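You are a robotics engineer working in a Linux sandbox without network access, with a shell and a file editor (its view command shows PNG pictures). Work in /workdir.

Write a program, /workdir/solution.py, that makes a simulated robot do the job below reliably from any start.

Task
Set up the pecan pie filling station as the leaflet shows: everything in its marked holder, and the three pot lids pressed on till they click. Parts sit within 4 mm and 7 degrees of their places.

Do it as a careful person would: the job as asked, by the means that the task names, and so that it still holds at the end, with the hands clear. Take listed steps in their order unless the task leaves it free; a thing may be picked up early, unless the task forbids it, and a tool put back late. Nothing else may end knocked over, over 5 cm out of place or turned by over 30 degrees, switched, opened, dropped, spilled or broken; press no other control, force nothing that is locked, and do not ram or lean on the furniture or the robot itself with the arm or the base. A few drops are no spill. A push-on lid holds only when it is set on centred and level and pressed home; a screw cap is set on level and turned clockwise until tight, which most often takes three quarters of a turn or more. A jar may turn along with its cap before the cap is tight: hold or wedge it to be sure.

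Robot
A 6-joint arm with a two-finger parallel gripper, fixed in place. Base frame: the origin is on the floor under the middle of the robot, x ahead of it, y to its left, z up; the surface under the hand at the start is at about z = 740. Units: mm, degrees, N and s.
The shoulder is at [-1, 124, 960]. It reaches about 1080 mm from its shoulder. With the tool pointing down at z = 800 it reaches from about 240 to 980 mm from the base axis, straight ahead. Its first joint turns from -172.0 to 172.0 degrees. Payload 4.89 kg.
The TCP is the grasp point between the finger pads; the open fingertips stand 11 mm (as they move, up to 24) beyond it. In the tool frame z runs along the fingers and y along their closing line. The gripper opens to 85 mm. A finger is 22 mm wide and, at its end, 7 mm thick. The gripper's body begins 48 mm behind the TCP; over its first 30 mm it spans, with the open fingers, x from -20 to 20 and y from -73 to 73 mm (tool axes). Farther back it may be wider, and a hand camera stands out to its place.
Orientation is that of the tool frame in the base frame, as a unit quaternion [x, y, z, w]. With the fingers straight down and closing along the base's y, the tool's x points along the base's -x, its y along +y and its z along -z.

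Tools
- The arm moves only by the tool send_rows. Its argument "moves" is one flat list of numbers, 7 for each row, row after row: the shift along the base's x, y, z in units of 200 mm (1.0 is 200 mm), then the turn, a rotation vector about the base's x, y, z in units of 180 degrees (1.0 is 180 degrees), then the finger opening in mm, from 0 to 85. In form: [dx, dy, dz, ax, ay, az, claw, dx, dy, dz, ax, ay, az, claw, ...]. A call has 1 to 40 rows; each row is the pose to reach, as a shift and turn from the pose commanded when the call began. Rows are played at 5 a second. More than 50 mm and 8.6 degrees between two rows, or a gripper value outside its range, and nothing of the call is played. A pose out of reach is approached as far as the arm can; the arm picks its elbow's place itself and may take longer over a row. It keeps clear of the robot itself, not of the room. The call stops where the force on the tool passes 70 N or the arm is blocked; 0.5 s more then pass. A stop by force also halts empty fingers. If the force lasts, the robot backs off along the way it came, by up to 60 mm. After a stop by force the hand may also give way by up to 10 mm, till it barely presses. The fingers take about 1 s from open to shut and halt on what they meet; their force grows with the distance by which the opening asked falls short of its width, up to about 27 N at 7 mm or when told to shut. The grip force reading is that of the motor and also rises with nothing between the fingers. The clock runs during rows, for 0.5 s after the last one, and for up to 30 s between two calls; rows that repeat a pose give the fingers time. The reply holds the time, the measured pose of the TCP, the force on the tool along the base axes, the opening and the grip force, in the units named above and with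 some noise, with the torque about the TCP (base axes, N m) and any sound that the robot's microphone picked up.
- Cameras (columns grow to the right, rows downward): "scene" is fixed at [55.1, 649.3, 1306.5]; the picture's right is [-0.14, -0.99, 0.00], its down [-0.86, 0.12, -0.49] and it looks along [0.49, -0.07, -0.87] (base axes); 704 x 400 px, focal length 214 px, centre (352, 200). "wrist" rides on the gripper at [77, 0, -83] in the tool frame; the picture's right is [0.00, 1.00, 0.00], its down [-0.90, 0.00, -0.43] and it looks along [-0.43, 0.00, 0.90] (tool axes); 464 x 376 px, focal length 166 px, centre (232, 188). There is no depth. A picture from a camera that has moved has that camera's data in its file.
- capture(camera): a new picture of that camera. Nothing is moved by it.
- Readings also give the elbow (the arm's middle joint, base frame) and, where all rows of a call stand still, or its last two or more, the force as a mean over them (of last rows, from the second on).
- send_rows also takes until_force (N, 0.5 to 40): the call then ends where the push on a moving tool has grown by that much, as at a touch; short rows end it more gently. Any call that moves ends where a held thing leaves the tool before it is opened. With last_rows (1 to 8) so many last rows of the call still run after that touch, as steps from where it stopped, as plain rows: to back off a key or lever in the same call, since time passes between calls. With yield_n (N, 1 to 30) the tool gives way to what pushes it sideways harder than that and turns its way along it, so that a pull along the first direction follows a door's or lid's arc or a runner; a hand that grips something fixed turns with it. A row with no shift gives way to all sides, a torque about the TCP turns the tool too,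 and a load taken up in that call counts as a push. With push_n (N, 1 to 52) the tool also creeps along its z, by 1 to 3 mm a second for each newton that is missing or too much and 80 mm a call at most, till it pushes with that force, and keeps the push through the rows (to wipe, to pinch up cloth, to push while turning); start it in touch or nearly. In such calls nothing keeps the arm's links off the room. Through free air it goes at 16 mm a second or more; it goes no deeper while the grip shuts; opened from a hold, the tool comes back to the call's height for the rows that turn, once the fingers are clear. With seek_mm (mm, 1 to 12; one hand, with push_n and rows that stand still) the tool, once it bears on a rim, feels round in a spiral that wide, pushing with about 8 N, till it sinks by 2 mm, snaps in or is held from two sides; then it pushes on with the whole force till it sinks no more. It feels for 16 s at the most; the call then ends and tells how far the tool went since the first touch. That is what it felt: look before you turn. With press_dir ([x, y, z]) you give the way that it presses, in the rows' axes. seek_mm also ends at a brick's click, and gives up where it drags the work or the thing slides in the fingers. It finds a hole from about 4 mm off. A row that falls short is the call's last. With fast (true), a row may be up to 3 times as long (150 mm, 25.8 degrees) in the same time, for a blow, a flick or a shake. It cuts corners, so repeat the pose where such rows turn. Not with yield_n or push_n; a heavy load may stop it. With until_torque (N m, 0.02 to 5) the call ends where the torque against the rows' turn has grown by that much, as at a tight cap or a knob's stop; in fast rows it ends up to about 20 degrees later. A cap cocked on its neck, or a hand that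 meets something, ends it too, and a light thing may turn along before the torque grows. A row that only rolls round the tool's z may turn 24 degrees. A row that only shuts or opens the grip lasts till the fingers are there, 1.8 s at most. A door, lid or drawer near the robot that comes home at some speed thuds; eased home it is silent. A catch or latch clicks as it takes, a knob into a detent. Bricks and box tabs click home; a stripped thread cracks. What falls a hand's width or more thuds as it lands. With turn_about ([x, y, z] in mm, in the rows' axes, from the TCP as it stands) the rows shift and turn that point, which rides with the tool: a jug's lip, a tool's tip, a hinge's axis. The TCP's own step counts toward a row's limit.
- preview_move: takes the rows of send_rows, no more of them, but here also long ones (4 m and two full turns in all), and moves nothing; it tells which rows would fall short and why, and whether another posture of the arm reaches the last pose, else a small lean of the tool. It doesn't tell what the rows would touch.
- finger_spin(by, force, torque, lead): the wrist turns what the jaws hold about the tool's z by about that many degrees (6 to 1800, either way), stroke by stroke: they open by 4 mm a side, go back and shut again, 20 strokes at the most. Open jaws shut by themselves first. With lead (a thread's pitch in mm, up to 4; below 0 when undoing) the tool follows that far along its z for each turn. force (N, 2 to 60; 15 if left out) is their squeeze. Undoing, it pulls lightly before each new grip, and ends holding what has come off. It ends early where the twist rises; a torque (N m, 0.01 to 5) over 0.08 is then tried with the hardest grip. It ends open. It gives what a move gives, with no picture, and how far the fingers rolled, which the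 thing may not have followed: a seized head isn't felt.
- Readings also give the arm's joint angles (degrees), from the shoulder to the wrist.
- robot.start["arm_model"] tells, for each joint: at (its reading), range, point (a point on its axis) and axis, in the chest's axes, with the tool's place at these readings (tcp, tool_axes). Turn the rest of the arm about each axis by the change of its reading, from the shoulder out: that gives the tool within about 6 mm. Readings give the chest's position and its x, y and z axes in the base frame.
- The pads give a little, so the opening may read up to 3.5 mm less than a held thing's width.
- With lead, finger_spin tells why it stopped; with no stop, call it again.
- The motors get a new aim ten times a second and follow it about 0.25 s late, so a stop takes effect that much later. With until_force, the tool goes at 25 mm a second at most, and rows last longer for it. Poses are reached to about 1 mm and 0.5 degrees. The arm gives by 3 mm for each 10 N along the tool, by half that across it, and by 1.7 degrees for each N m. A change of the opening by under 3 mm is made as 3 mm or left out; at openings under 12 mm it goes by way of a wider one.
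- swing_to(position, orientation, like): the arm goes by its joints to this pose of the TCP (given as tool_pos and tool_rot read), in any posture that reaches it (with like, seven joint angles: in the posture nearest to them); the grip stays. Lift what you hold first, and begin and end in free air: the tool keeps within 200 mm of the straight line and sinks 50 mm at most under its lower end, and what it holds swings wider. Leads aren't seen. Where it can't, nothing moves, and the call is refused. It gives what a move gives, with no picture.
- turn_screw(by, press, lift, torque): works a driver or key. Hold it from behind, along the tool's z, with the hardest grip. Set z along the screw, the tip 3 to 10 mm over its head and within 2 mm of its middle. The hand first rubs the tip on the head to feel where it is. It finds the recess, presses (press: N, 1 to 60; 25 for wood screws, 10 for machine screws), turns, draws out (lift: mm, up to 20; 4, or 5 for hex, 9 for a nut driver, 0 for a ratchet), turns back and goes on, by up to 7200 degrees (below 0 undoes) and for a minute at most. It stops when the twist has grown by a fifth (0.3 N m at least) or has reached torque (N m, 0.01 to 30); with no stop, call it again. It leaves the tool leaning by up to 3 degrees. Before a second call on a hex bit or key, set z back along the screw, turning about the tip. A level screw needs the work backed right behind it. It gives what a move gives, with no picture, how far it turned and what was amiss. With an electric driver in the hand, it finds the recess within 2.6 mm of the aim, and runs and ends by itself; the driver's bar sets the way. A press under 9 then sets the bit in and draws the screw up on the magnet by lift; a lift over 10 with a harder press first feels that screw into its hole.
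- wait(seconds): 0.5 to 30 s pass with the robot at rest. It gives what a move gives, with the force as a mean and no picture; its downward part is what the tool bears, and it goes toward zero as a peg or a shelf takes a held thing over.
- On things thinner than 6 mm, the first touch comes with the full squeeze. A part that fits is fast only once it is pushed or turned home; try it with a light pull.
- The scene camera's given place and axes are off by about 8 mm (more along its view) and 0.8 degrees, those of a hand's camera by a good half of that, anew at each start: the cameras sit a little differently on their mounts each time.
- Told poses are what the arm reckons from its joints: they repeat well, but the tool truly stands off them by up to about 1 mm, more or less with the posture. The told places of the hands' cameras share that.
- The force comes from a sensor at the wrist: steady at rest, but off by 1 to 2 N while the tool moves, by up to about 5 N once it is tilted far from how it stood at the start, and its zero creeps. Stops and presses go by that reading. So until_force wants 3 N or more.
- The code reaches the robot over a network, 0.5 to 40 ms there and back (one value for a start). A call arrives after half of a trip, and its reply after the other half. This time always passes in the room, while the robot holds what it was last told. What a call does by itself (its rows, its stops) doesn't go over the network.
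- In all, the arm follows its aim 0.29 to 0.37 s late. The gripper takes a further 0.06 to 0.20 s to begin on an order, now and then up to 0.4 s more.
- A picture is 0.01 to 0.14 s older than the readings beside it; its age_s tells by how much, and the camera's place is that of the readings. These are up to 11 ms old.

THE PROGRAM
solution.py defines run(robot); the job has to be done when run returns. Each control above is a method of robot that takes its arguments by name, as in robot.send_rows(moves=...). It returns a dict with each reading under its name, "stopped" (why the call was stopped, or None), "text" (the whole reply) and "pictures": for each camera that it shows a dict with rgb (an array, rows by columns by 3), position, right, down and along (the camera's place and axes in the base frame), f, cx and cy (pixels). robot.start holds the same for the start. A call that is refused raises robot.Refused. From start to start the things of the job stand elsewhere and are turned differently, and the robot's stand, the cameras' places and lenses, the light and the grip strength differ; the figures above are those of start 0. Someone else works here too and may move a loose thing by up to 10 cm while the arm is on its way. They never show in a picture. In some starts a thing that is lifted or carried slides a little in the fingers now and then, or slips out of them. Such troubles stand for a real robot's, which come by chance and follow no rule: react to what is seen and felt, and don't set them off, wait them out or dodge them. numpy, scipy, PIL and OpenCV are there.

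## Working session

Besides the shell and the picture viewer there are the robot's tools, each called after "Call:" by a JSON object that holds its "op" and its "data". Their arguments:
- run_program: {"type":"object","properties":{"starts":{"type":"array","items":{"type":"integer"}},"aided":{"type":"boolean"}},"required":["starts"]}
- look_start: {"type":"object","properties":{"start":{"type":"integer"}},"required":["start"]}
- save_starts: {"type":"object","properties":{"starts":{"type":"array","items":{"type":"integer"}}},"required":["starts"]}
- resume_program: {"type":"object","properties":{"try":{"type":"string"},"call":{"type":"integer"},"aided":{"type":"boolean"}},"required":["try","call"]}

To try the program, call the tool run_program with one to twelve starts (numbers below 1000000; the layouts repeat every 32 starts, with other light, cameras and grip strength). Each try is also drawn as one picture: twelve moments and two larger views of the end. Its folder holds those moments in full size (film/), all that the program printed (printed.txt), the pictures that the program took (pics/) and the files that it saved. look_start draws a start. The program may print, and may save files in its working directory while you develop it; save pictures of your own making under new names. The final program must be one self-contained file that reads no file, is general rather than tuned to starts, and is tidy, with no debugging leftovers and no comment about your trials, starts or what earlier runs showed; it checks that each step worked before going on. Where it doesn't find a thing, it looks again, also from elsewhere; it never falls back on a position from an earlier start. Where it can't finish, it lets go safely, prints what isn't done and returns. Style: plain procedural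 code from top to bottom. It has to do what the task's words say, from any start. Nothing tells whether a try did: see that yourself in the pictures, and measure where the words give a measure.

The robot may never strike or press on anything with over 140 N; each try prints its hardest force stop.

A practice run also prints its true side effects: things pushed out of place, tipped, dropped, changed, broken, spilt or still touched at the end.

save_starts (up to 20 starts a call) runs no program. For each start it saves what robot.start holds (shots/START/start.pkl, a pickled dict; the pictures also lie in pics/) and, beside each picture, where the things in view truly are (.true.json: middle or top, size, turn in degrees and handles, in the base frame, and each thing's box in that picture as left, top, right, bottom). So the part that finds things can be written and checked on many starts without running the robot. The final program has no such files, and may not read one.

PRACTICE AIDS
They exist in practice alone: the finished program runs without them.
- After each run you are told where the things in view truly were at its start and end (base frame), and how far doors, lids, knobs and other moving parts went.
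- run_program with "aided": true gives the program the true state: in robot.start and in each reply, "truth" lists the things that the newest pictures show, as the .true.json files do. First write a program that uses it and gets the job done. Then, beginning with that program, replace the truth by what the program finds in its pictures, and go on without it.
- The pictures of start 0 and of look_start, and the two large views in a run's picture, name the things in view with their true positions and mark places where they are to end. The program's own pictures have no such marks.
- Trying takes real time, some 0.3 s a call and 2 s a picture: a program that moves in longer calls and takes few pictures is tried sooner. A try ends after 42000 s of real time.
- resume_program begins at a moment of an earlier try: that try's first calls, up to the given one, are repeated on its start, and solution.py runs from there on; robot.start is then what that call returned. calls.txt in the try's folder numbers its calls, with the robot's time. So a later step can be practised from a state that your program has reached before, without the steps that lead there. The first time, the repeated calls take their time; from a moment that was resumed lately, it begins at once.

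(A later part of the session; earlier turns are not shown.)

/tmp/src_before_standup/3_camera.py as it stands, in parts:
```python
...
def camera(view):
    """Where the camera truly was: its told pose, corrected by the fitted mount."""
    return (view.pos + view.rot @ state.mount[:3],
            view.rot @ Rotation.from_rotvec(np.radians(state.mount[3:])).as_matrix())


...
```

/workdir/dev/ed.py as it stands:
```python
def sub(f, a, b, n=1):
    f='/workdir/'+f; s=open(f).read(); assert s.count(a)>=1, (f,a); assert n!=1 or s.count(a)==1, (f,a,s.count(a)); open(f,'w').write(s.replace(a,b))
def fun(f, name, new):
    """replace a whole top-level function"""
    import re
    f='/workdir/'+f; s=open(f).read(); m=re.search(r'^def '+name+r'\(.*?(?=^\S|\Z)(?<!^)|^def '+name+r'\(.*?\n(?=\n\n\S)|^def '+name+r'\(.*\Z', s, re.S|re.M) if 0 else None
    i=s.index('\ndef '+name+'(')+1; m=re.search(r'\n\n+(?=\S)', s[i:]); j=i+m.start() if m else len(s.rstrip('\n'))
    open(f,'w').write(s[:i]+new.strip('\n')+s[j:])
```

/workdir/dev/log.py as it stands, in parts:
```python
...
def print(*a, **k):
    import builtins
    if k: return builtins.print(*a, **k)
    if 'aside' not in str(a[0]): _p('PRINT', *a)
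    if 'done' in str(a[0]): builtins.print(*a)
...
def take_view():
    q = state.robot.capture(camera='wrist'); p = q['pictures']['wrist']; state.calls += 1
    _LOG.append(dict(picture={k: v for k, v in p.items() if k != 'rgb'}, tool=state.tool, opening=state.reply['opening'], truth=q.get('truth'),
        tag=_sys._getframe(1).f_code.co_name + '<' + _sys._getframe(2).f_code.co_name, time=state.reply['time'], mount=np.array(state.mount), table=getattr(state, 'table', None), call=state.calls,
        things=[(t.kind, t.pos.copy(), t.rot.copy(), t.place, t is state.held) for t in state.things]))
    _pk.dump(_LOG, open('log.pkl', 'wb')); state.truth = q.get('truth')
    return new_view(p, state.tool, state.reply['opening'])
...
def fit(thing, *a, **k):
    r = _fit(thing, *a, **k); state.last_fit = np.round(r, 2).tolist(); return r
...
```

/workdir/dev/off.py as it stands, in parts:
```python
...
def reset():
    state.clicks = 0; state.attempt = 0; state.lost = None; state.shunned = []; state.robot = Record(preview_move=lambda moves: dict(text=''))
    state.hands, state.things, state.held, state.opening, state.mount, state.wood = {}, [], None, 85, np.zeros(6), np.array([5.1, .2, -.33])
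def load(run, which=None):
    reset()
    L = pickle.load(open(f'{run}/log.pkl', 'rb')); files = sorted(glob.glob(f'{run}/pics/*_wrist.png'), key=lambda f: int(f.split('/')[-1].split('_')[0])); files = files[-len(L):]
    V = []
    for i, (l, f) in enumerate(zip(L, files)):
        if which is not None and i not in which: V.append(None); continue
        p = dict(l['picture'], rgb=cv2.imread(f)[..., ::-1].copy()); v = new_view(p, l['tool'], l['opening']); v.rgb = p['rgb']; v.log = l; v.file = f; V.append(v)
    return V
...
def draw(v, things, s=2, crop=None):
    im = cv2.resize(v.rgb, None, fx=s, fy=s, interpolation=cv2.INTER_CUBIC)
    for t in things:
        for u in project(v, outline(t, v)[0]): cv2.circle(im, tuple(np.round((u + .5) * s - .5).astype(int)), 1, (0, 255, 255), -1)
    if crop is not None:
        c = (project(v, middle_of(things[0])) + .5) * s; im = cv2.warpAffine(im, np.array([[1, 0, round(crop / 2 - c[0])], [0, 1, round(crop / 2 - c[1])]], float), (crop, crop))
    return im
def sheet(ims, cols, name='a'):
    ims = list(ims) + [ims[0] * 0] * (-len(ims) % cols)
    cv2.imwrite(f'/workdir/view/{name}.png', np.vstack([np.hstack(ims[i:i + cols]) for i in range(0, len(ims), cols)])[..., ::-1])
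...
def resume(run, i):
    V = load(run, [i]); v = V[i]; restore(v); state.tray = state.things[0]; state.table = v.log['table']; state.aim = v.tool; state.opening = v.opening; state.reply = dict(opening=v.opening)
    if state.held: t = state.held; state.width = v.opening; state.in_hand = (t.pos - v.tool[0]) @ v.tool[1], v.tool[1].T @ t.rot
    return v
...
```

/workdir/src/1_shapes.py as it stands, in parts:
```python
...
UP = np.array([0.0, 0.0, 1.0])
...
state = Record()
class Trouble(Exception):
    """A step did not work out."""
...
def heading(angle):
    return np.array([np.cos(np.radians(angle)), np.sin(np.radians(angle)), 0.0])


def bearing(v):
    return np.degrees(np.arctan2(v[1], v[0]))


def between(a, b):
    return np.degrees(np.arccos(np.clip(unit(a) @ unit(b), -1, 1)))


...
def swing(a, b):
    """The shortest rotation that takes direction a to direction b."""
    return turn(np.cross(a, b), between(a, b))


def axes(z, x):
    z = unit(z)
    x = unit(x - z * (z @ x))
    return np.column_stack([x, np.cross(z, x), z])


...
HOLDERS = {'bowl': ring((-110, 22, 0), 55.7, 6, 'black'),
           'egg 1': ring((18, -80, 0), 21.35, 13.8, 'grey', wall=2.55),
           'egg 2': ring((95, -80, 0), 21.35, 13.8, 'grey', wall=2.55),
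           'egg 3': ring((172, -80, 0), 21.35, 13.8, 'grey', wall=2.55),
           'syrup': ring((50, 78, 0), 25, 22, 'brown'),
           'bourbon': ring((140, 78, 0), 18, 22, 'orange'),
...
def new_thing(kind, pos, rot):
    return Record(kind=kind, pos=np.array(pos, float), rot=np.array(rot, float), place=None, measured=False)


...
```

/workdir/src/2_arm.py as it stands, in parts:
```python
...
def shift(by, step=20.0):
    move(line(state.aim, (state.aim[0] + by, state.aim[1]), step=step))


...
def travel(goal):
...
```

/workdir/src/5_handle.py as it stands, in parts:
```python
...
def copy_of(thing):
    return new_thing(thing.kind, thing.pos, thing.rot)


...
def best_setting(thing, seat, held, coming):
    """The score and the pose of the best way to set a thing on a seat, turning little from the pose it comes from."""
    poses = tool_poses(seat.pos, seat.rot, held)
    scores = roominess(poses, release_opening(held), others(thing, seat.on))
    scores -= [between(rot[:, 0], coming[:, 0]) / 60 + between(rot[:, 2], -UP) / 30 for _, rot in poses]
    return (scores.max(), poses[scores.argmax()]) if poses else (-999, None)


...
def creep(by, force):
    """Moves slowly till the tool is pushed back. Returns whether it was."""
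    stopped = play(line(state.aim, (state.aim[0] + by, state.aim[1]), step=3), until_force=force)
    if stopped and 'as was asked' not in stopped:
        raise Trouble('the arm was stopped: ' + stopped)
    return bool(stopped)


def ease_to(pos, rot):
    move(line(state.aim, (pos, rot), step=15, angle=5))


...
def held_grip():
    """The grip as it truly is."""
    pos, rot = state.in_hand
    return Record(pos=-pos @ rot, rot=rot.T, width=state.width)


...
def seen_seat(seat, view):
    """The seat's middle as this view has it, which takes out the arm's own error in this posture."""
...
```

```bash
cd /workdir && cat > /tmp/e.py <<'E'
exec(open('/workdir/dev/ed.py').read())
f='src/5_handle.py'
fun(f,'look_in_hand','''
def look_in_hand(view):
    """Fits the held thing. One picture shows depth badly, so the pose from the grasp yields only to a clear slide."""
    thing, (pos, rot) = state.held, state.tool
    frame, pivot = axes(thing.rot[:, 2], np.cross(rot[:, 1], thing.rot[:, 2])), pos + 12 * rot[:, 2]
    firm = {'bowl': [2, 1, 2, 5, 3, 1], 'egg': [2, 0, 2, 0.5, 0.5, 0.5]}.get(thing.kind, [0.2, 0.1, 2, 0.5, 0.15, 0])
    best = unmoved = copy_of(thing)
    best_share = fit(unmoved, [view], firm, (5, 3, 2.5, 2), frame, pivot, itself=thing)[0] + 0.12
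    if best_share < 0.85:
        for slide, freedom in product((3, 7, 12, 17, 22, 28), (firm, np.maximum(firm, [2, 0, 2, 0, 2, 0]))):
            trial = new_thing(thing.kind, thing.pos - slide * UP, thing.rot)
            share = fit(trial, [view], freedom, (8, 5, 3, 2.5, 2), frame, pivot, itself=thing)[0]
            if share > max(best_share, 0.35) and np.linalg.norm(trial.pos - unmoved.pos) > 4.5:
                best, best_share = trial, share + 0.02
    thing.pos, thing.rot = best.pos, best.rot
    state.in_hand = (thing.pos - pos) @ rot, rot.T @ thing.rot
    return best_share
''')
fun(f,'set_down','''
def set_down(seat):
    """Carries the held thing over its seat, lines it up by a picture and lowers it till it stands.

    If it lands on the holder's rim, it is pushed harder, and then tried nearer to and farther from the camera."""
    thing = state.held
    for attempt, nudge in enumerate((0, 0, -1.7, 1.7, -3.4, 3.4)):
        if attempt == 0 or between(thing.rot[:, 2], seat.rot[:, 2]) > 8:
            score, pose = best_setting(thing, seat, held_grip(), state.aim[1])
            if score < -99:
                raise Trouble('there is no room for the hand at its place')
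            travel((pose[0] + UP * (seat.rim + 14), pose[1]))
        view = take_view()
        look_in_hand(view)
        if between(thing.rot[:, 2], seat.rot[:, 2]) > 8:
            continue
        foot = seen_seat(seat, view) + nudge * heading(bearing(seat.pos - view.pos))
        righting = swing(thing.rot[:, 2], seat.rot[:, 2])
        pos, rot = foot + righting @ (state.tool[0] - thing.pos), righting @ state.tool[1]
        ease_to(pos + UP * (seat.rim + 5), rot)
        touched = creep(-UP * (seat.rim + 21), 3.5 if thing.kind == 'egg' else 9 if attempt else 5)
        above = state.tool[0][2] - pos[2]
        if touched and above < max(3.0, min(seat.rim - 3, 6)):
            return
        shift(UP * (seat.rim + 14 - above), 9)
    raise Trouble('it does not go into its place')
''')
E
python3 /tmp/e.py; time python3 dev/inhand.py runs/027_* runs/024_start{56,66,67,71,72,74,75,76} runs/020_start{32,33,36,38,41}
```

```text
bowl       21 xy prior [1.1 1.8 2.1] fit [1.6 3.2 4.3] tilt prior [3.8 3.9 4. ] fit [1.5 2.2 2.5] s0 [0.21 0.27] s1 [0.5  0.61]
lid        59 xy prior [0.6 1.  1.6] fit [0.6 1.1 3.2] tilt prior [0.2 0.4 0.9] fit [0.3 0.6 5. ] s0 [0.57 0.78] s1 [0.76 0.96]
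chocolate  20 xy prior [0.6 1.  2.2] fit [0.6 1.1 2.2] tilt prior [0.2 0.5 0.6] fit [0.3 0.6 0.6] s0 [0.63 0.8 ] s1 [0.81 0.93]
pecans     19 xy prior [0.7 1.4 2.2] fit [0.7 1.3 2.2] tilt prior [0.3 0.5 1. ] fit [0.3 0.5 0.9] s0 [0.46 0.81] s1 [0.73 0.94]
sugar      20 xy prior [0.4 1.1 2.3] fit [0.4 1.  1.6] tilt prior [0.2 0.4 1.6] fit [0.3 0.5 1.1] s0 [0.36 0.73] s1 [0.74 0.87]
syrup      20 xy prior [0.7 1.  2.3] fit [0.8 1.  1.8] tilt prior [0.1 0.4 1. ] fit [0.3 0.8 0.9] s0 [0.68 0.85] s1 [0.86 0.99]
bourbon    20 xy prior [0.8 1.5 4.2] fit [0.6 1.  1.5] tilt prior [0.4 1.  1. ] fit [0.4 0.7 0.9] s0 [0.53 0.82] s1 [0.9 1. ]
whisk      44 xy prior [0.9 1.6 2.6] fit [0.9 1.9 3.8] tilt prior [0.6 0.9 1.9] fit [0.5 0.8 1.7] s0 [0.17 0.64] s1 [0.73 0.92]
egg        246 xy prior [0.7 1.4 4. ] fit [0.7 1.3 5. ] tilt prior [ 0.8  2.  23.9] fit [ 0.8  2.  23.9] s0 [0.33 0.8 ] s1 [0.59 0.98]
027_start13 86 sugar [ 0.6 -0.9 -6.7] [ 0.6 -0.9 -0.9] tilt 0.6 0.6 0 s 0.33 0.63 foot [-0.  -0.  -5.8]
027_start18 87 sugar [ -1.7   1.6 -26.2] [-0.6  0.7 -2.6] tilt 0.4 0.9 2 s 0.37 0.74 foot [ -0.6   0.7 -23.6]
027_start18 95 pecans [-0.4  1.9 -7.1] [-0.4  1.9 -4.6] tilt 0.0 0.1 1 s 0.6 0.85 foot [ 0.1  0.  -2.5]
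027_start23 114 lid [0.  0.7 5.5] [0.2 0.6 1.1] tilt 0.1 0.3 1 s 0.25 0.98 foot [-0.2  0.1  4.4]
027_start23 174 whisk [-1.1 -0.4 -2.7] [-1.3 -0.4 -0.4] tilt 0.4 0.3 1 s 0.4 0.97 foot [-0.7 -0.1 -2.3]
027_start23 266 whisk [ 1.7  2.  -1.5] [ 3.1  2.3 -1.5] tilt 86.4 86.4 86 s 0.53 0.75 foot [-1.2 -0.7  0.1]
024_start66 116 egg [-0.6 -0.2  0.1] [-0.6 -4.5 11.8] tilt 0.6 1.1 2 s 0.36 0.5 foot [ -0.1   5.  -11.7]
024_start71 135 whisk [-0.3 -0.3 -1.7] [-0.5 -0.5  2.4] tilt 0.1 0.3 2 s 0.68 0.85 foot [-0.2 -0.4 -4.1]
024_start72 76 bourbon [-0.2  4.2 -8.2] [ 0.9 -0.3  2.4] tilt 0.0 0.2 1 s 0.48 0.81 foot [ -1.1   4.7 -10.5]
024_start72 124 egg [1.6 2.9 1.8] [-0.7 -0.8  0.6] tilt 0.1 0.3 2 s 0.2 1.12 foot [2.4 3.7 1.2]
020_start32 70 egg [ 1.  -0.1  0.9] [ 1.  -3.4  5. ] tilt 0.1 0.1 24 s 0.39 0.55 foot [-0.   3.4 -4.1]
020_start33 22 egg [-0.3  4.   0.3] [0.6 0.6 0.2] tilt 0.5 0.5 5 s 0.17 0.96 foot [-0.9  3.5  0.1]
020_start33 59 egg [ 1.4  2.5 -1.6] [-0.4 -0.7 -2.8] tilt 0.3 0.3 5 s 0.07 0.91 foot [1.9 3.2 1.2]
020_start33 111 whisk [ 2.4 -0.1 -1.8] [ 2.3 -0.4  0.3] tilt 0.2 0.8 2 s 0.65 0.93 foot [-0.2 -0.8 -2.1]
020_start33 115 whisk [-0.2 -0.9 -7.4] [-0.1 -1.1  1.3] tilt 0.4 0.5 1 s 0.03 0.75 foot [ 0.7 -1.2 -8.7]
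020_start38 71 bourbon [ 0.2 -0.3 -3.6] [0.1 0.  1.5] tilt 0.0 0.2 0 s 0.55 0.99 foot [ 0.2 -0.5 -5.2]
020_start41 71 egg [-0.3  0.3  0.3] [-0.2 -5.  12.1] tilt 0.1 0.5 1 s 0.25 0.5 foot [ -0.2   5.4 -11.8]
020_start41 93 pecans [-0.5 -0.  -4.4] [-0.3  0.1 -0.1] tilt 0.2 0.3 0 s 0.34 0.8 foot [-0.5 -0.2 -4.3]
020_start41 105 lid [-0.6 -0.9 -0.3] [ 0.2 -3.2  4.7] tilt 0.4 5.0 0 s 0.33 0.69 foot [-1.   2.9 -4.9]
020_start41 132 egg [1.4 1.8 2.3] [-1.8 -1.3  4. ] tilt 0.1 0.4 13 s 0.18 0.54 foot [ 3.3  3.  -1.6]
020_start41 136 egg [0.5 1.8 2.8] [-0.1  1.1  3. ] tilt 0.4 0.4 14 s 0.63 0.77 foot [ 0.6  0.7 -0.2]
020_start41 140 egg [0.7 2.8 2.9] [-3.4 -1.4  3.4] tilt 0.4 0.3 15 s 0.26 0.57 foot [ 4.2  4.1 -0.5]
020_start41 144 egg [1.2 3.1 1.6] [-1.   0.8  3.3] tilt 0.1 0.4 21 s 0.32 0.5 foot [ 2.3  2.2 -1.8]
real	0m54.885s
user	1m37.063s
sys	0m0.908s
```

```bash
cd /workdir && cat > /tmp/q.py <<'E'
exec(open('/workdir/dev/off.py').read())
ims=[]
for run,i in (('runs/020_start41',105),('runs/024_start66',116),('runs/027_start14',12)):
    v=resume(run,i); w=state.held
    ims.append(draw(v,[w],3)[300:800,400:1000]); look_in_hand(v)
    ims.append(draw(v,[w],3)[300:800,400:1000])
sheet(ims,2)
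E
python3 /tmp/q.py
```

```text
(no output)
```

View /workdir/view/a.png

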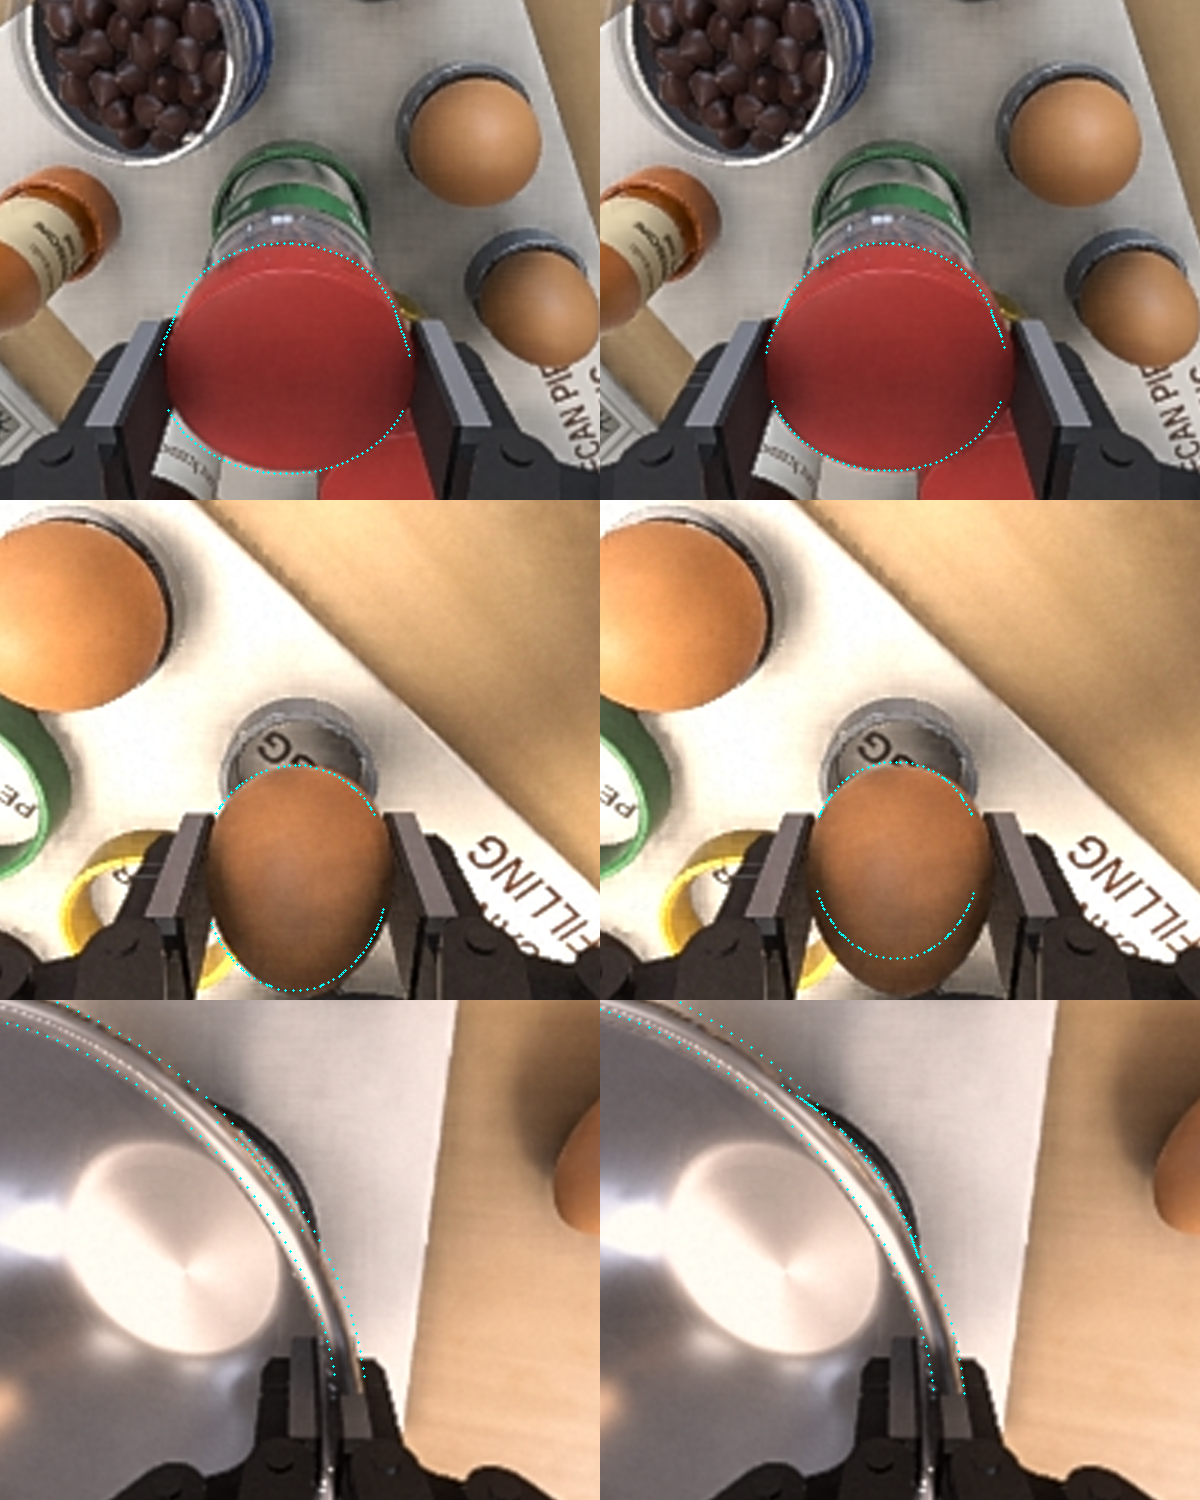

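```bash
cd /workdir && cat > /tmp/e.py <<'E'
exec(open('/workdir/dev/ed.py').read())
f='src/5_handle.py'
sub(f,"'egg': [2, 0, 2, 0.5, 0.5, 0.5]}.get(thing.kind, [0.2, 0.1, 2, 0.5, 0.15, 0])","'egg': [2, 0.5, 2, 0.5, 0.5, 0.5]}.get(thing.kind, [0.2, 0.5, 2, 0.5, 0.15, 0])")
sub(f,"max(best_share, 0.35)","max(best_share, 0.55)")
E
python3 /tmp/e.py; time python3 dev/inhand.py runs/027_* runs/024_start{56,66,67,71,72,74,75,76} runs/020_start{32,33,36,38,41}; cat > dev/eg3.py <<'E'
exec(open('/workdir/dev/off.py').read())
import re
np.set_printoptions(formatter=dict(float=lambda v:f'{v:4.1f}'))
for run in sys.argv[1:]:
    L=pickle.load(open(run+'/log.pkl','rb')); reset(); last={}
    for i,l in enumerate(L[:-1]):
        n=L[i+1]
        for a in l['things']:
            if a[0]=='egg' and a[4]: last={k:v for k,v in last.items() if any(b[3]==k for b in l['things'])}
        if l['tag'].startswith('grasp') or l['tag'].startswith('pick_up'):
            for k in list(last):
                if np.hypot(*(last[k][2]-l['tool'][0])[:2])<25 and l['tool'][0][2]<900: del last[k]
        if l['tag']!='look<look_closely' or l['opening']>30: continue
        for a,b in zip(l['things'],n['things']):
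            if a[0]=='egg' and a[3] and b[3]==a[3] and not np.allclose(a[2],b[2]) and not b[4]:
                _,p,r,place,_=b; tr=n['things'][0]; s=tr[1]+tr[2]@HOLDERS[place].at
                f,th=(p-s)[:2],r[:2,2]*57.3
                if place in last:
                    f0,th0,_,t0=last[place]; print(run[-2:],place,f"dt {l['time']-t0:4.0f} f",f0,'->',f,f'|f| {np.hypot(*f0):.2f} worst {(2.6+np.hypot(*f0))*2:.1f} th',th0,'->',th,f'{np.hypot(*th0):.1f} -> {np.hypot(*th):.1f}')
                last[place]=(f,th,p,l['time'])
E
python3 dev/eg3.py runs/027_*
```

```text
bowl       21 xy prior [1.1 1.8 2.1] fit [1.7 3.3 4.3] tilt prior [3.8 3.9 4. ] fit [1.6 2.4 2.8] s0 [0.21 0.27] s1 [0.48 0.61]
lid        59 xy prior [0.6 1.  1.6] fit [0.7 1.1 1.6] tilt prior [0.2 0.4 0.9] fit [0.2 0.5 0.8] s0 [0.57 0.78] s1 [0.8  1.03]
chocolate  20 xy prior [0.6 1.  2.2] fit [0.7 1.1 1.9] tilt prior [0.2 0.5 0.6] fit [0.3 0.5 0.5] s0 [0.63 0.8 ] s1 [0.91 0.96]
pecans     19 xy prior [0.7 1.4 2.2] fit [0.7 1.5 2. ] tilt prior [0.3 0.5 1. ] fit [0.3 0.5 1. ] s0 [0.46 0.81] s1 [0.92 0.98]
sugar      20 xy prior [0.4 1.1 2.3] fit [0.5 0.8 1.9] tilt prior [0.2 0.4 1.6] fit [0.3 0.4 1. ] s0 [0.36 0.73] s1 [0.79 0.93]
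syrup      20 xy prior [0.7 1.  2.3] fit [0.8 1.  1.7] tilt prior [0.1 0.4 1. ] fit [0.3 0.5 0.7] s0 [0.68 0.85] s1 [0.9 1. ]
bourbon    20 xy prior [0.8 1.5 4.2] fit [0.6 1.  1.4] tilt prior [0.4 1.  1. ] fit [0.3 0.6 0.8] s0 [0.53 0.82] s1 [0.92 1.  ]
whisk      44 xy prior [0.9 1.6 2.6] fit [0.8 1.6 3.9] tilt prior [0.6 0.9 1.9] fit [0.6 0.9 1.6] s0 [0.17 0.64] s1 [0.73 0.96]
egg        246 xy prior [0.7 1.4 4. ] fit [0.8 1.4 4.6] tilt prior [ 0.8  2.  23.9] fit [ 0.8  2.  21. ] s0 [0.33 0.8 ] s1 [0.94 1.09]
027_start13 86 sugar [ 0.6 -0.9 -6.7] [ 0.2  0.5 -0.2] tilt 0.6 0.7 0 s 0.33 0.79 foot [ 1.1 -2.1 -6.5]
027_start18 87 sugar [ -1.7   1.6 -26.2] [ 0.   0.2 -0.5] tilt 0.4 1.0 2 s 0.37 0.79 foot [ -1.1   1.  -25.7]
027_start18 95 pecans [-0.4  1.9 -7.1] [-0.6  1.9 -4.6] tilt 0.0 0.0 1 s 0.6 0.85 foot [ 0.2  0.  -2.5]
027_start23 114 lid [0.  0.7 5.5] [0.6 0.8 1.1] tilt 0.1 0.2 1 s 0.25 1.08 foot [-0.5 -0.1  4.4]
027_start23 174 whisk [-1.1 -0.4 -2.7] [-0.4 -0.4 -0.5] tilt 0.4 0.4 1 s 0.4 1.04 foot [-0.5 -0.1 -2.2]
027_start23 266 whisk [ 1.7  2.  -1.5] [ 2.9  2.6 -1.5] tilt 86.4 86.4 86 s 0.53 0.69 foot [-1.1 -0.8  0.1]
024_start71 135 whisk [-0.3 -0.3 -1.7] [-0.5 -0.5  2.4] tilt 0.1 0.4 2 s 0.68 0.85 foot [-0.2 -0.4 -4.1]
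024_start72 76 bourbon [-0.2  4.2 -8.2] [ 0.7 -0.2  2.2] tilt 0.0 0.2 1 s 0.48 0.85 foot [ -1.1   4.6 -10.3]
024_start72 124 egg [1.6 2.9 1.8] [-0.8 -0.5  0.4] tilt 0.1 0.3 2 s 0.2 1.12 foot [2.4 3.4 1.4]
020_start32 70 egg [ 1.  -0.1  0.9] [ 1.2 -4.5  8. ] tilt 0.1 3.0 24 s 0.39 0.72 foot [-0.2  5.9 -7. ]
020_start33 22 egg [-0.3  4.   0.3] [0.1 0.5 0.7] tilt 0.5 0.4 5 s 0.17 1.07 foot [-0.4  3.6 -0.4]
020_start33 59 egg [ 1.4  2.5 -1.6] [-0.5 -0.5 -2.6] tilt 0.3 0.3 5 s 0.07 0.98 foot [2.  3.1 0.9]
020_start33 111 whisk [ 2.4 -0.1 -1.8] [2.4 0.1 0.5] tilt 0.2 0.5 2 s 0.65 0.96 foot [-0.1 -0.7 -2.3]
020_start33 115 whisk [-0.2 -0.9 -7.4] [-0.6 -0.2 -5.9] tilt 0.4 0.2 1 s 0.03 0.86 foot [ 0.6 -1.  -1.5]
020_start38 71 bourbon [ 0.2 -0.3 -3.6] [0.1 0.  1.5] tilt 0.0 0.2 0 s 0.55 0.99 foot [ 0.2 -0.5 -5.2]
020_start41 93 pecans [-0.5 -0.  -4.4] [0.3 0.3 0. ] tilt 0.2 0.2 0 s 0.34 0.96 foot [-0.9 -0.3 -4.4]
020_start41 132 egg [1.4 1.8 2.3] [-1.8 -0.7  3.4] tilt 0.1 0.3 13 s 0.18 0.68 foot [ 3.4  2.4 -1.1]
020_start41 136 egg [0.5 1.8 2.8] [-0.1  1.   3.1] tilt 0.4 0.4 14 s 0.63 0.77 foot [ 0.6  0.8 -0.3]
020_start41 140 egg [0.7 2.8 2.9] [-3.9 -2.3  4.7] tilt 0.4 0.3 15 s 0.26 0.51 foot [ 4.7  5.  -1.8]
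020_start41 144 egg [1.2 3.1 1.6] [-1.4  1.2  3.5] tilt 0.1 0.3 21 s 0.32 0.6 foot [ 2.7  1.9 -1.9]
13 egg 3 dt  776 f [-0.4 -0.7] -> [-0.9 -1.7] |f| 0.82 worst 6.8 th [-4.1  1.9] -> [ 6.4  7.0] 4.5 -> 9.4
13 egg 2 dt  611 f [ 0.3 -0.2] -> [ 0.1 -0.5] |f| 0.38 worst 6.0 th [ 2.9 -2.8] -> [ 2.7 -2.9] 4.0 -> 4.0
13 egg 1 dt  403 f [ 0.2 -0.8] -> [-0.1 -1.0] |f| 0.87 worst 6.9 th [ 2.3 -2.9] -> [ 4.6 -1.0] 3.7 -> 4.8
13 egg 3 dt   20 f [ 0.3 -0.8] -> [ 0.3 -0.7] |f| 0.88 worst 7.0 th [ 4.3 -0.3] -> [ 4.2 -0.4] 4.3 -> 4.2
13 egg 2 dt  150 f [ 0.1 -0.5] -> [ 0.0 -0.4] |f| 0.55 worst 6.3 th [ 2.7 -2.9] -> [ 2.8 -3.2] 4.0 -> 4.2
14 egg 3 dt  608 f [ 0.9  0.2] -> [ 0.5 -0.4] |f| 0.96 worst 7.1 th [-0.3  4.4] -> [ 0.4  6.0] 4.4 -> 6.0
14 egg 2 dt  505 f [ 0.5 -0.9] -> [ 0.0 -0.9] |f| 1.02 worst 7.2 th [ 1.7 -3.1] -> [ 2.5 -3.0] 3.5 -> 3.9
16 egg 3 dt  555 f [-0.6  0.5] -> [-1.2 -0.2] |f| 0.84 worst 6.9 th [ 2.2  3.9] -> [ 7.3  2.9] 4.5 -> 7.8
16 egg 2 dt  486 f [-0.1 -0.6] -> [-0.2 -0.5] |f| 0.57 worst 6.3 th [ 0.5 -4.6] -> [ 0.4 -4.8] 4.6 -> 4.8
16 egg 1 dt  368 f [ 0.2  0.3] -> [-0.3  0.4] |f| 0.38 worst 6.0 th [ 4.3 -1.1] -> [ 5.4 -1.3] 4.4 -> 5.5
16 egg 3 dt   21 f [ 0.5 -0.2] -> [ 0.5 -0.2] |f| 0.57 worst 6.3 th [ 3.2  3.5] -> [ 3.1  3.4] 4.8 -> 4.6
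16 egg 2 dt  154 f [-0.2 -0.5] -> [-0.3 -0.3] |f| 0.57 worst 6.3 th [ 0.4 -4.8] -> [ 0.9 -5.3] 4.8 -> 5.4
17 egg 3 dt  726 f [-0.5  0.7] -> [-0.3  0.5] |f| 0.88 worst 7.0 th [-2.5  2.5] -> [-4.6 -0.9] 3.5 -> 4.7
17 egg 2 dt  486 f [-0.6  0.3] -> [-0.8 -0.2] |f| 0.72 worst 6.6 th [-3.2  1.7] -> [-3.1  2.9] 3.7 -> 4.2
18 egg 3 dt  686 f [-0.4  0.5] -> [ 0.2 -0.0] |f| 0.63 worst 6.5 th [-2.7  2.5] -> [-2.9  4.9] 3.7 -> 5.7
18 egg 2 dt  429 f [-0.7 -0.3] -> [-0.8 -0.7] |f| 0.72 worst 6.6 th [-3.5  2.2] -> [-3.3  2.8] 4.1 -> 4.3
21 egg 3 dt  568 f [ 0.1  0.1] -> [ 0.2 -0.2] |f| 0.15 worst 5.5 th [-4.7  1.9] -> [-4.8  3.4] 5.1 -> 5.8
21 egg 2 dt  485 f [-0.6 -0.6] -> [-1.3 -0.5] |f| 0.87 worst 6.9 th [ 1.2 -3.8] -> [ 2.8 -4.1] 4.0 -> 5.0
21 egg 1 dt  410 f [ 0.8 -0.1] -> [-0.5 -0.5] |f| 0.84 worst 6.9 th [ 3.2  2.5] -> [ 5.9  3.2] 4.1 -> 6.7
21 egg 3 dt  112 f [ 0.2 -0.2] -> [ 0.1 -0.3] |f| 0.31 worst 5.8 th [-4.8  3.4] -> [-4.8  3.6] 5.8 -> 6.0
21 egg 2 dt  112 f [-1.3 -0.5] -> [-1.3 -0.4] |f| 1.39 worst 8.0 th [ 2.8 -4.1] -> [ 2.7 -4.2] 5.0 -> 5.0
22 egg 3 dt  607 f [-0.5 -0.1] -> [-0.6 -1.1] |f| 0.47 worst 6.1 th [-1.0  4.7] -> [ 1.0  7.0] 4.8 -> 7.0
22 egg 2 dt  567 f [-0.8 -0.0] -> [-1.1 -0.7] |f| 0.79 worst 6.8 th [-3.3  2.7] -> [-2.3  4.8] 4.3 -> 5.3
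22 egg 1 dt  358 f [-0.5 -0.5] -> [-0.6 -0.7] |f| 0.71 worst 6.6 th [-2.9 -2.8] -> [-2.6 -2.8] 4.0 -> 3.8
22 egg 3 dt   19 f [ 1.0  0.3] -> [ 1.1  0.3] |f| 1.10 worst 7.4 th [ 2.2  1.6] -> [ 2.1  1.7] 2.7 -> 2.7
22 egg 2 dt  338 f [-1.1 -0.7] -> [-1.2 -1.0] |f| 1.34 worst 7.9 th [-2.3  4.8] -> [-2.2  5.2] 5.3 -> 5.6
23 egg 3 dt 1183 f [ 0.3  1.1] -> [-0.2  0.4] |f| 1.09 worst 7.4 th [ 3.2  1.6] -> [ 3.9  3.0] 3.6 -> 4.9
23 egg 2 dt 1075 f [-0.3 -0.4] -> [-0.9 -0.5] |f| 0.47 worst 6.1 th [ 1.7 -3.7] -> [ 5.0 -3.0] 4.0 -> 5.9
23 egg 1 dt  904 f [ 1.1  0.0] -> [ 0.2 -0.3] |f| 1.07 worst 7.3 th [ 3.3  1.2] -> [ 5.1  1.8] 3.5 -> 5.4
23 egg 3 dt  505 f [-0.2  0.4] -> [-0.1  0.3] |f| 0.42 worst 6.0 th [ 3.9  3.0] -> [ 3.7  3.1] 4.9 -> 4.8
23 egg 2 dt  505 f [-0.9 -0.5] -> [-0.9 -0.6] |f| 0.99 worst 7.2 th [ 5.0 -3.0] -> [ 5.1 -2.9] 5.9 -> 5.9
23 egg 1 dt  505 f [ 0.2 -0.3] -> [ 0.2 -0.3] |f| 0.36 worst 5.9 th [ 5.1  1.8] -> [ 5.1  1.8] 5.4 -> 5.4
23 egg 3 dt  234 f [-0.1  0.3] -> [-0.2  0.3] |f| 0.35 worst 5.9 th [ 3.7  3.1] -> [ 4.0  3.1] 4.8 -> 5.1
23 egg 2 dt  234 f [-0.9 -0.6] -> [-0.9 -0.6] |f| 1.10 worst 7.4 th [ 5.1 -2.9] -> [ 5.2 -3.0] 5.9 -> 6.0
real	0m36.575s
user	1m4.737s
sys	0m0.817s
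```

```bash
cd /workdir && cat > dev/eg4.py <<'E'
exec(open('/workdir/dev/off.py').read())
for run in sys.argv[1:]:
    L=pickle.load(open(run+'/log.pkl','rb')); reset(); last={}; print(run)
    tr=L[-1]['things'][0]; seats={p:tr[1]+tr[2]@HOLDERS[p].at for p in ('egg 1','egg 2','egg 3')}
    began=False; prev=''
    for i,l in enumerate(L):
        held=[t[0] for t in l['things'] if t[4]]; n=sum(bool(t[3]) for t in l['things'])
        began=began or held==['syrup']
        row=[]
        for x in l['truth'] or []:
            k='tray' if 'tray' in x['name'] else next((p for p,s in seats.items() if 'brown egg' in x['name'] and np.hypot(*(x['centre']-s)[:2])<6),None)
            if k:
                val=(x['tilt'],x['yaw'],tuple(x['centre']))
                if k in last and val!=last[k] and began: row.append(f"{k}: tilt {last[k][0]}->{val[0]} yaw{val[1]-last[k][1]:+.0f} d{(np.array(val[2])-last[k][2]).round(1).tolist()}")
                last[k]=val
        if row: print(f"  v{i} t{l['time']:.0f} placed {n} {l['tag'][:12]} {held}",'; '.join(row))
        if held==['whisk']: break
E
python3 dev/eg4.py runs/027_start{13,16,21,22,14}
```

```text
runs/027_start13
  v78 t611 placed 5 look<look_cl [] egg 1: tilt 3->4 yaw-1 d[0.0, 0.0, 0.0]
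  v103 t847 placed 11 grasp<g [] egg 1: tilt 4->4 yaw+0 d[1.0, 1.0, 0.0]
runs/027_start16
  v82 t644 placed 11 grasp<g [] egg 3: tilt 6->8 yaw+0 d[2.0, -1.0, 0.0]
runs/027_start21
runs/027_start22
  v86 t729 placed 12 look<look_cl [] egg 3: tilt 6->7 yaw+0 d[1.0, 0.0, 0.0]
runs/027_start14
  v87 t697 placed 10 grasp<g [] egg 3: tilt 5->6 yaw+0 d[0.0, 0.0, 0.0]
  v89 t734 placed 11 grasp<g [] egg 1: tilt 4->5 yaw+0 d[0.0, 0.0, 0.0]
```

```bash
cd /workdir && ls && ls dev runs src && wc -l src/* && cat dev/mk.sh && cat dev/log.py
```

```text
dev
pics
runs
shots
solution.py
src
start0
view
dev:
base.py
col.pkl
col.py
collect.py
creep.py
det.py
det2.py
ed.py
eg2.py
eg3.py
eg4.py
eggframe.py
eggs.py
exp_egg.py
exp_egg2.py
expa.py
expb.py
feet.py
gt.py
inhand.py
kin.py
lay.py
leaf.py
log.py
m.py
mk.sh
mont.py
off.py
pf.py
res.py
side.py
slides.py
slides2.py
sor.py
t.py
tray.npy
tray2.npy
trayfit.py
trayfit2.py
v.py
z.py

runs:
002_start1
004_start20
005_start20
006_start20
007_start20
008_start20
009_start20
010_start20
011_start0
011_start1
011_start10
011_start11
011_start2
011_start3
011_start4
011_start5
011_start6
011_start7
011_start8
011_start9
012_start5
013_start20
014_start0
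014_start1
014_start15
014_start19
014_start24
014_start4
014_start6
014_start9
015_start9
016_start9
017_start24
018_start24
019_start24
020_start32
020_start33
020_start36
020_start38
020_start41
020_start47
020_start51
020_start56
021_start47
022_start47
023_start24
024_start47
024_start51
024_start56
024_start66
024_start67
024_start71
024_start72
024_start74
024_start75
024_start76
025_start47
025_start51
025_start56
025_start66
025_start74
025_start76
026_start47
026_start51
026_start56
026_start74
026_start76
027_start13
027_start14
027_start16
027_start17
027_start18
027_start21
027_start22
027_start23

src:
1_shapes.py
2_arm.py
3_camera.py
4_find.py
5_handle.py
6_run.py
  203 src/1_shapes.py
  235 src/2_arm.py
  212 src/3_camera.py
  222 src/4_find.py
  450 src/5_handle.py
  154 src/6_run.py
 1476 total
#!/bin/bash
cd /workdir; cat src/*.py "$@" > solution.py; (cd /tmp && python3 -c "import runpy; runpy.run_path('/workdir/solution.py')") && wc -l solution.py

# ---- development only
import pickle as _pk, sys as _sys, time as _time
_LOG = []; _T = open('trace.txt', 'w')
np.set_printoptions(suppress=True, precision=1, linewidth=220)
def _p(*a): print(f"{state.reply['time']:6.1f} c{state.calls}", *a, file=_T, flush=True)
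state.calls = 0
def print(*a, **k):
    import builtins
    if k: return builtins.print(*a, **k)
    if 'aside' not in str(a[0]): _p('PRINT', *a)
    if 'done' in str(a[0]): builtins.print(*a)
_NAMES = dict(tray='tray', leaflet='leaflet', flat='egg flat', bowl='bowl', egg='brown egg', syrup='syrup', bourbon='bourbon', sugar='sugar', pecans='pecan pot', chocolate='chocolate', lid='lid', whisk='whisk')
def _true(t):
    c = [x for x in getattr(state, 'truth', None) or [] if _NAMES[t.kind] in x['name']]
    if not c: return ''
    m = t.pos + 113.5 * t.rot[:, 2] if t.kind == 'whisk' else middle_of(t)
    x = min(c, key=lambda x: np.linalg.norm(m - x['centre'])); return f"[true-me {x['centre'] - m} tilt {x['tilt']}]"
def take_view():
    q = state.robot.capture(camera='wrist'); p = q['pictures']['wrist']; state.calls += 1
    _LOG.append(dict(picture={k: v for k, v in p.items() if k != 'rgb'}, tool=state.tool, opening=state.reply['opening'], truth=q.get('truth'),
        tag=_sys._getframe(1).f_code.co_name + '<' + _sys._getframe(2).f_code.co_name, time=state.reply['time'], mount=np.array(state.mount), table=getattr(state, 'table', None), call=state.calls,
        things=[(t.kind, t.pos.copy(), t.rot.copy(), t.place, t is state.held) for t in state.things]))
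    _pk.dump(_LOG, open('log.pkl', 'wb')); state.truth = q.get('truth')
    return new_view(p, state.tool, state.reply['opening'])
def _wrap(name, fmt):
    f = globals()[name]
    def g(*a, **k):
        t0 = _time.process_time(); r = f(*a, **k); m = fmt(r, *a, **k)
        if m is not None: _p(f'v{len(_LOG)-1}', name, m, f'({_time.process_time()-t0:.0f}s)' if _time.process_time() - t0 > 3 else '')
        return r
    globals()[name] = g
_note = note
def note(reply):
    _note(reply); state.calls += reply is not state.robot.start
    h = [l for l in reply['text'].split('\n') if l.startswith('heard')]
    if h or (reply['stopped'] and 'as was asked' not in reply['stopped']): _p('!!', reply['stopped'], h, state.tool[0], reply['wrist_force'], reply['opening'])
_fit = fit
def fit(thing, *a, **k):
    r = _fit(thing, *a, **k); state.last_fit = np.round(r, 2).tolist(); return r
_wrap('search', lambda r, kind, *a, **k: f"{kind} {[(round(t.merit, 2).item(), middle_of(t).round().tolist(), round(tilt_of(t))) for t in r]}" if len(_LOG) > 7 or len(r) < COUNTS.get(kind, 1) or min(t.merit for t in r) < .25 else None)
_wrap('calibrate', lambda r, v: f'{state.mount} {state.last_fit} z {state.tray.pos[2]:.1f}')
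_wrap('look_closely', lambda r, t, *a: f'{t.kind} {state.last_fit} {middle_of(t)} tilt {tilt_of(t):.1f} az {bearing(t.rot[:, 2]):.0f} {_true(t)}')
_wrap('still_there', lambda r, t, v: f'{t.kind} {r} {state.last_fit} {_true(t)}')
_wrap('grasp', lambda r, t, w: f"{t.kind} {r} score {w.score:.0f} beta {between(w.grip.rot[:, 2], -UP) * np.sign(-w.grip.rot[2, 0]):.0f} tilt {between(w.pose[1][:, 2], -UP):.0f} open {w.opening:.0f} width {state.reply['opening']} grip {state.reply['grip_force']}")
_lih = look_in_hand
def look_in_hand(view):
    a = state.in_hand; r = _lih(view); b = state.in_hand
    _p(f'v{len(_LOG)-1} in hand {r:.2f} foot {b[0] - a[0]} turn {Rotation.from_matrix(b[1] @ a[1].T).as_rotvec(degrees=True)} width {state.reply["opening"]} tilt {tilt_of(state.held):.1f} {_true(state.held)}'); return r
_wrap('seen_seat', lambda r, s, v: f'{r - s.pos} {state.last_fit}')
_wrap('creep', lambda r, by, f: f"{r} foot z {state.held.pos[2]:.1f} xy {state.held.pos[:2]} F {state.reply['wrist_force']}" if state.held else f"touched F {state.reply['wrist_force']}" if r else None)
_wrap('stand_up', lambda r, s: f'side {s} middle {middle_of(state.held)} tilt {tilt_of(state.held):.1f} F {state.reply["wrist_force"]}')
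_wrap('press_lid', lambda r, l: f'{r}')
_wrap('sits_well', lambda r, t, m: f'{t.place} {r} ' + (f'off {(middle_of(t) - seat_of(t.place).pos - UP * MODELS[t.kind][0].middle[2])} foot {np.hypot(*(t.pos - seat_of(t.place).pos)[:2]):.2f}' if t.place else ''))
_wrap('find_again', lambda r, t: f'{t.kind}')
_wrap('try_step', lambda r, k, p: f'{p} {r} -----------------')
```

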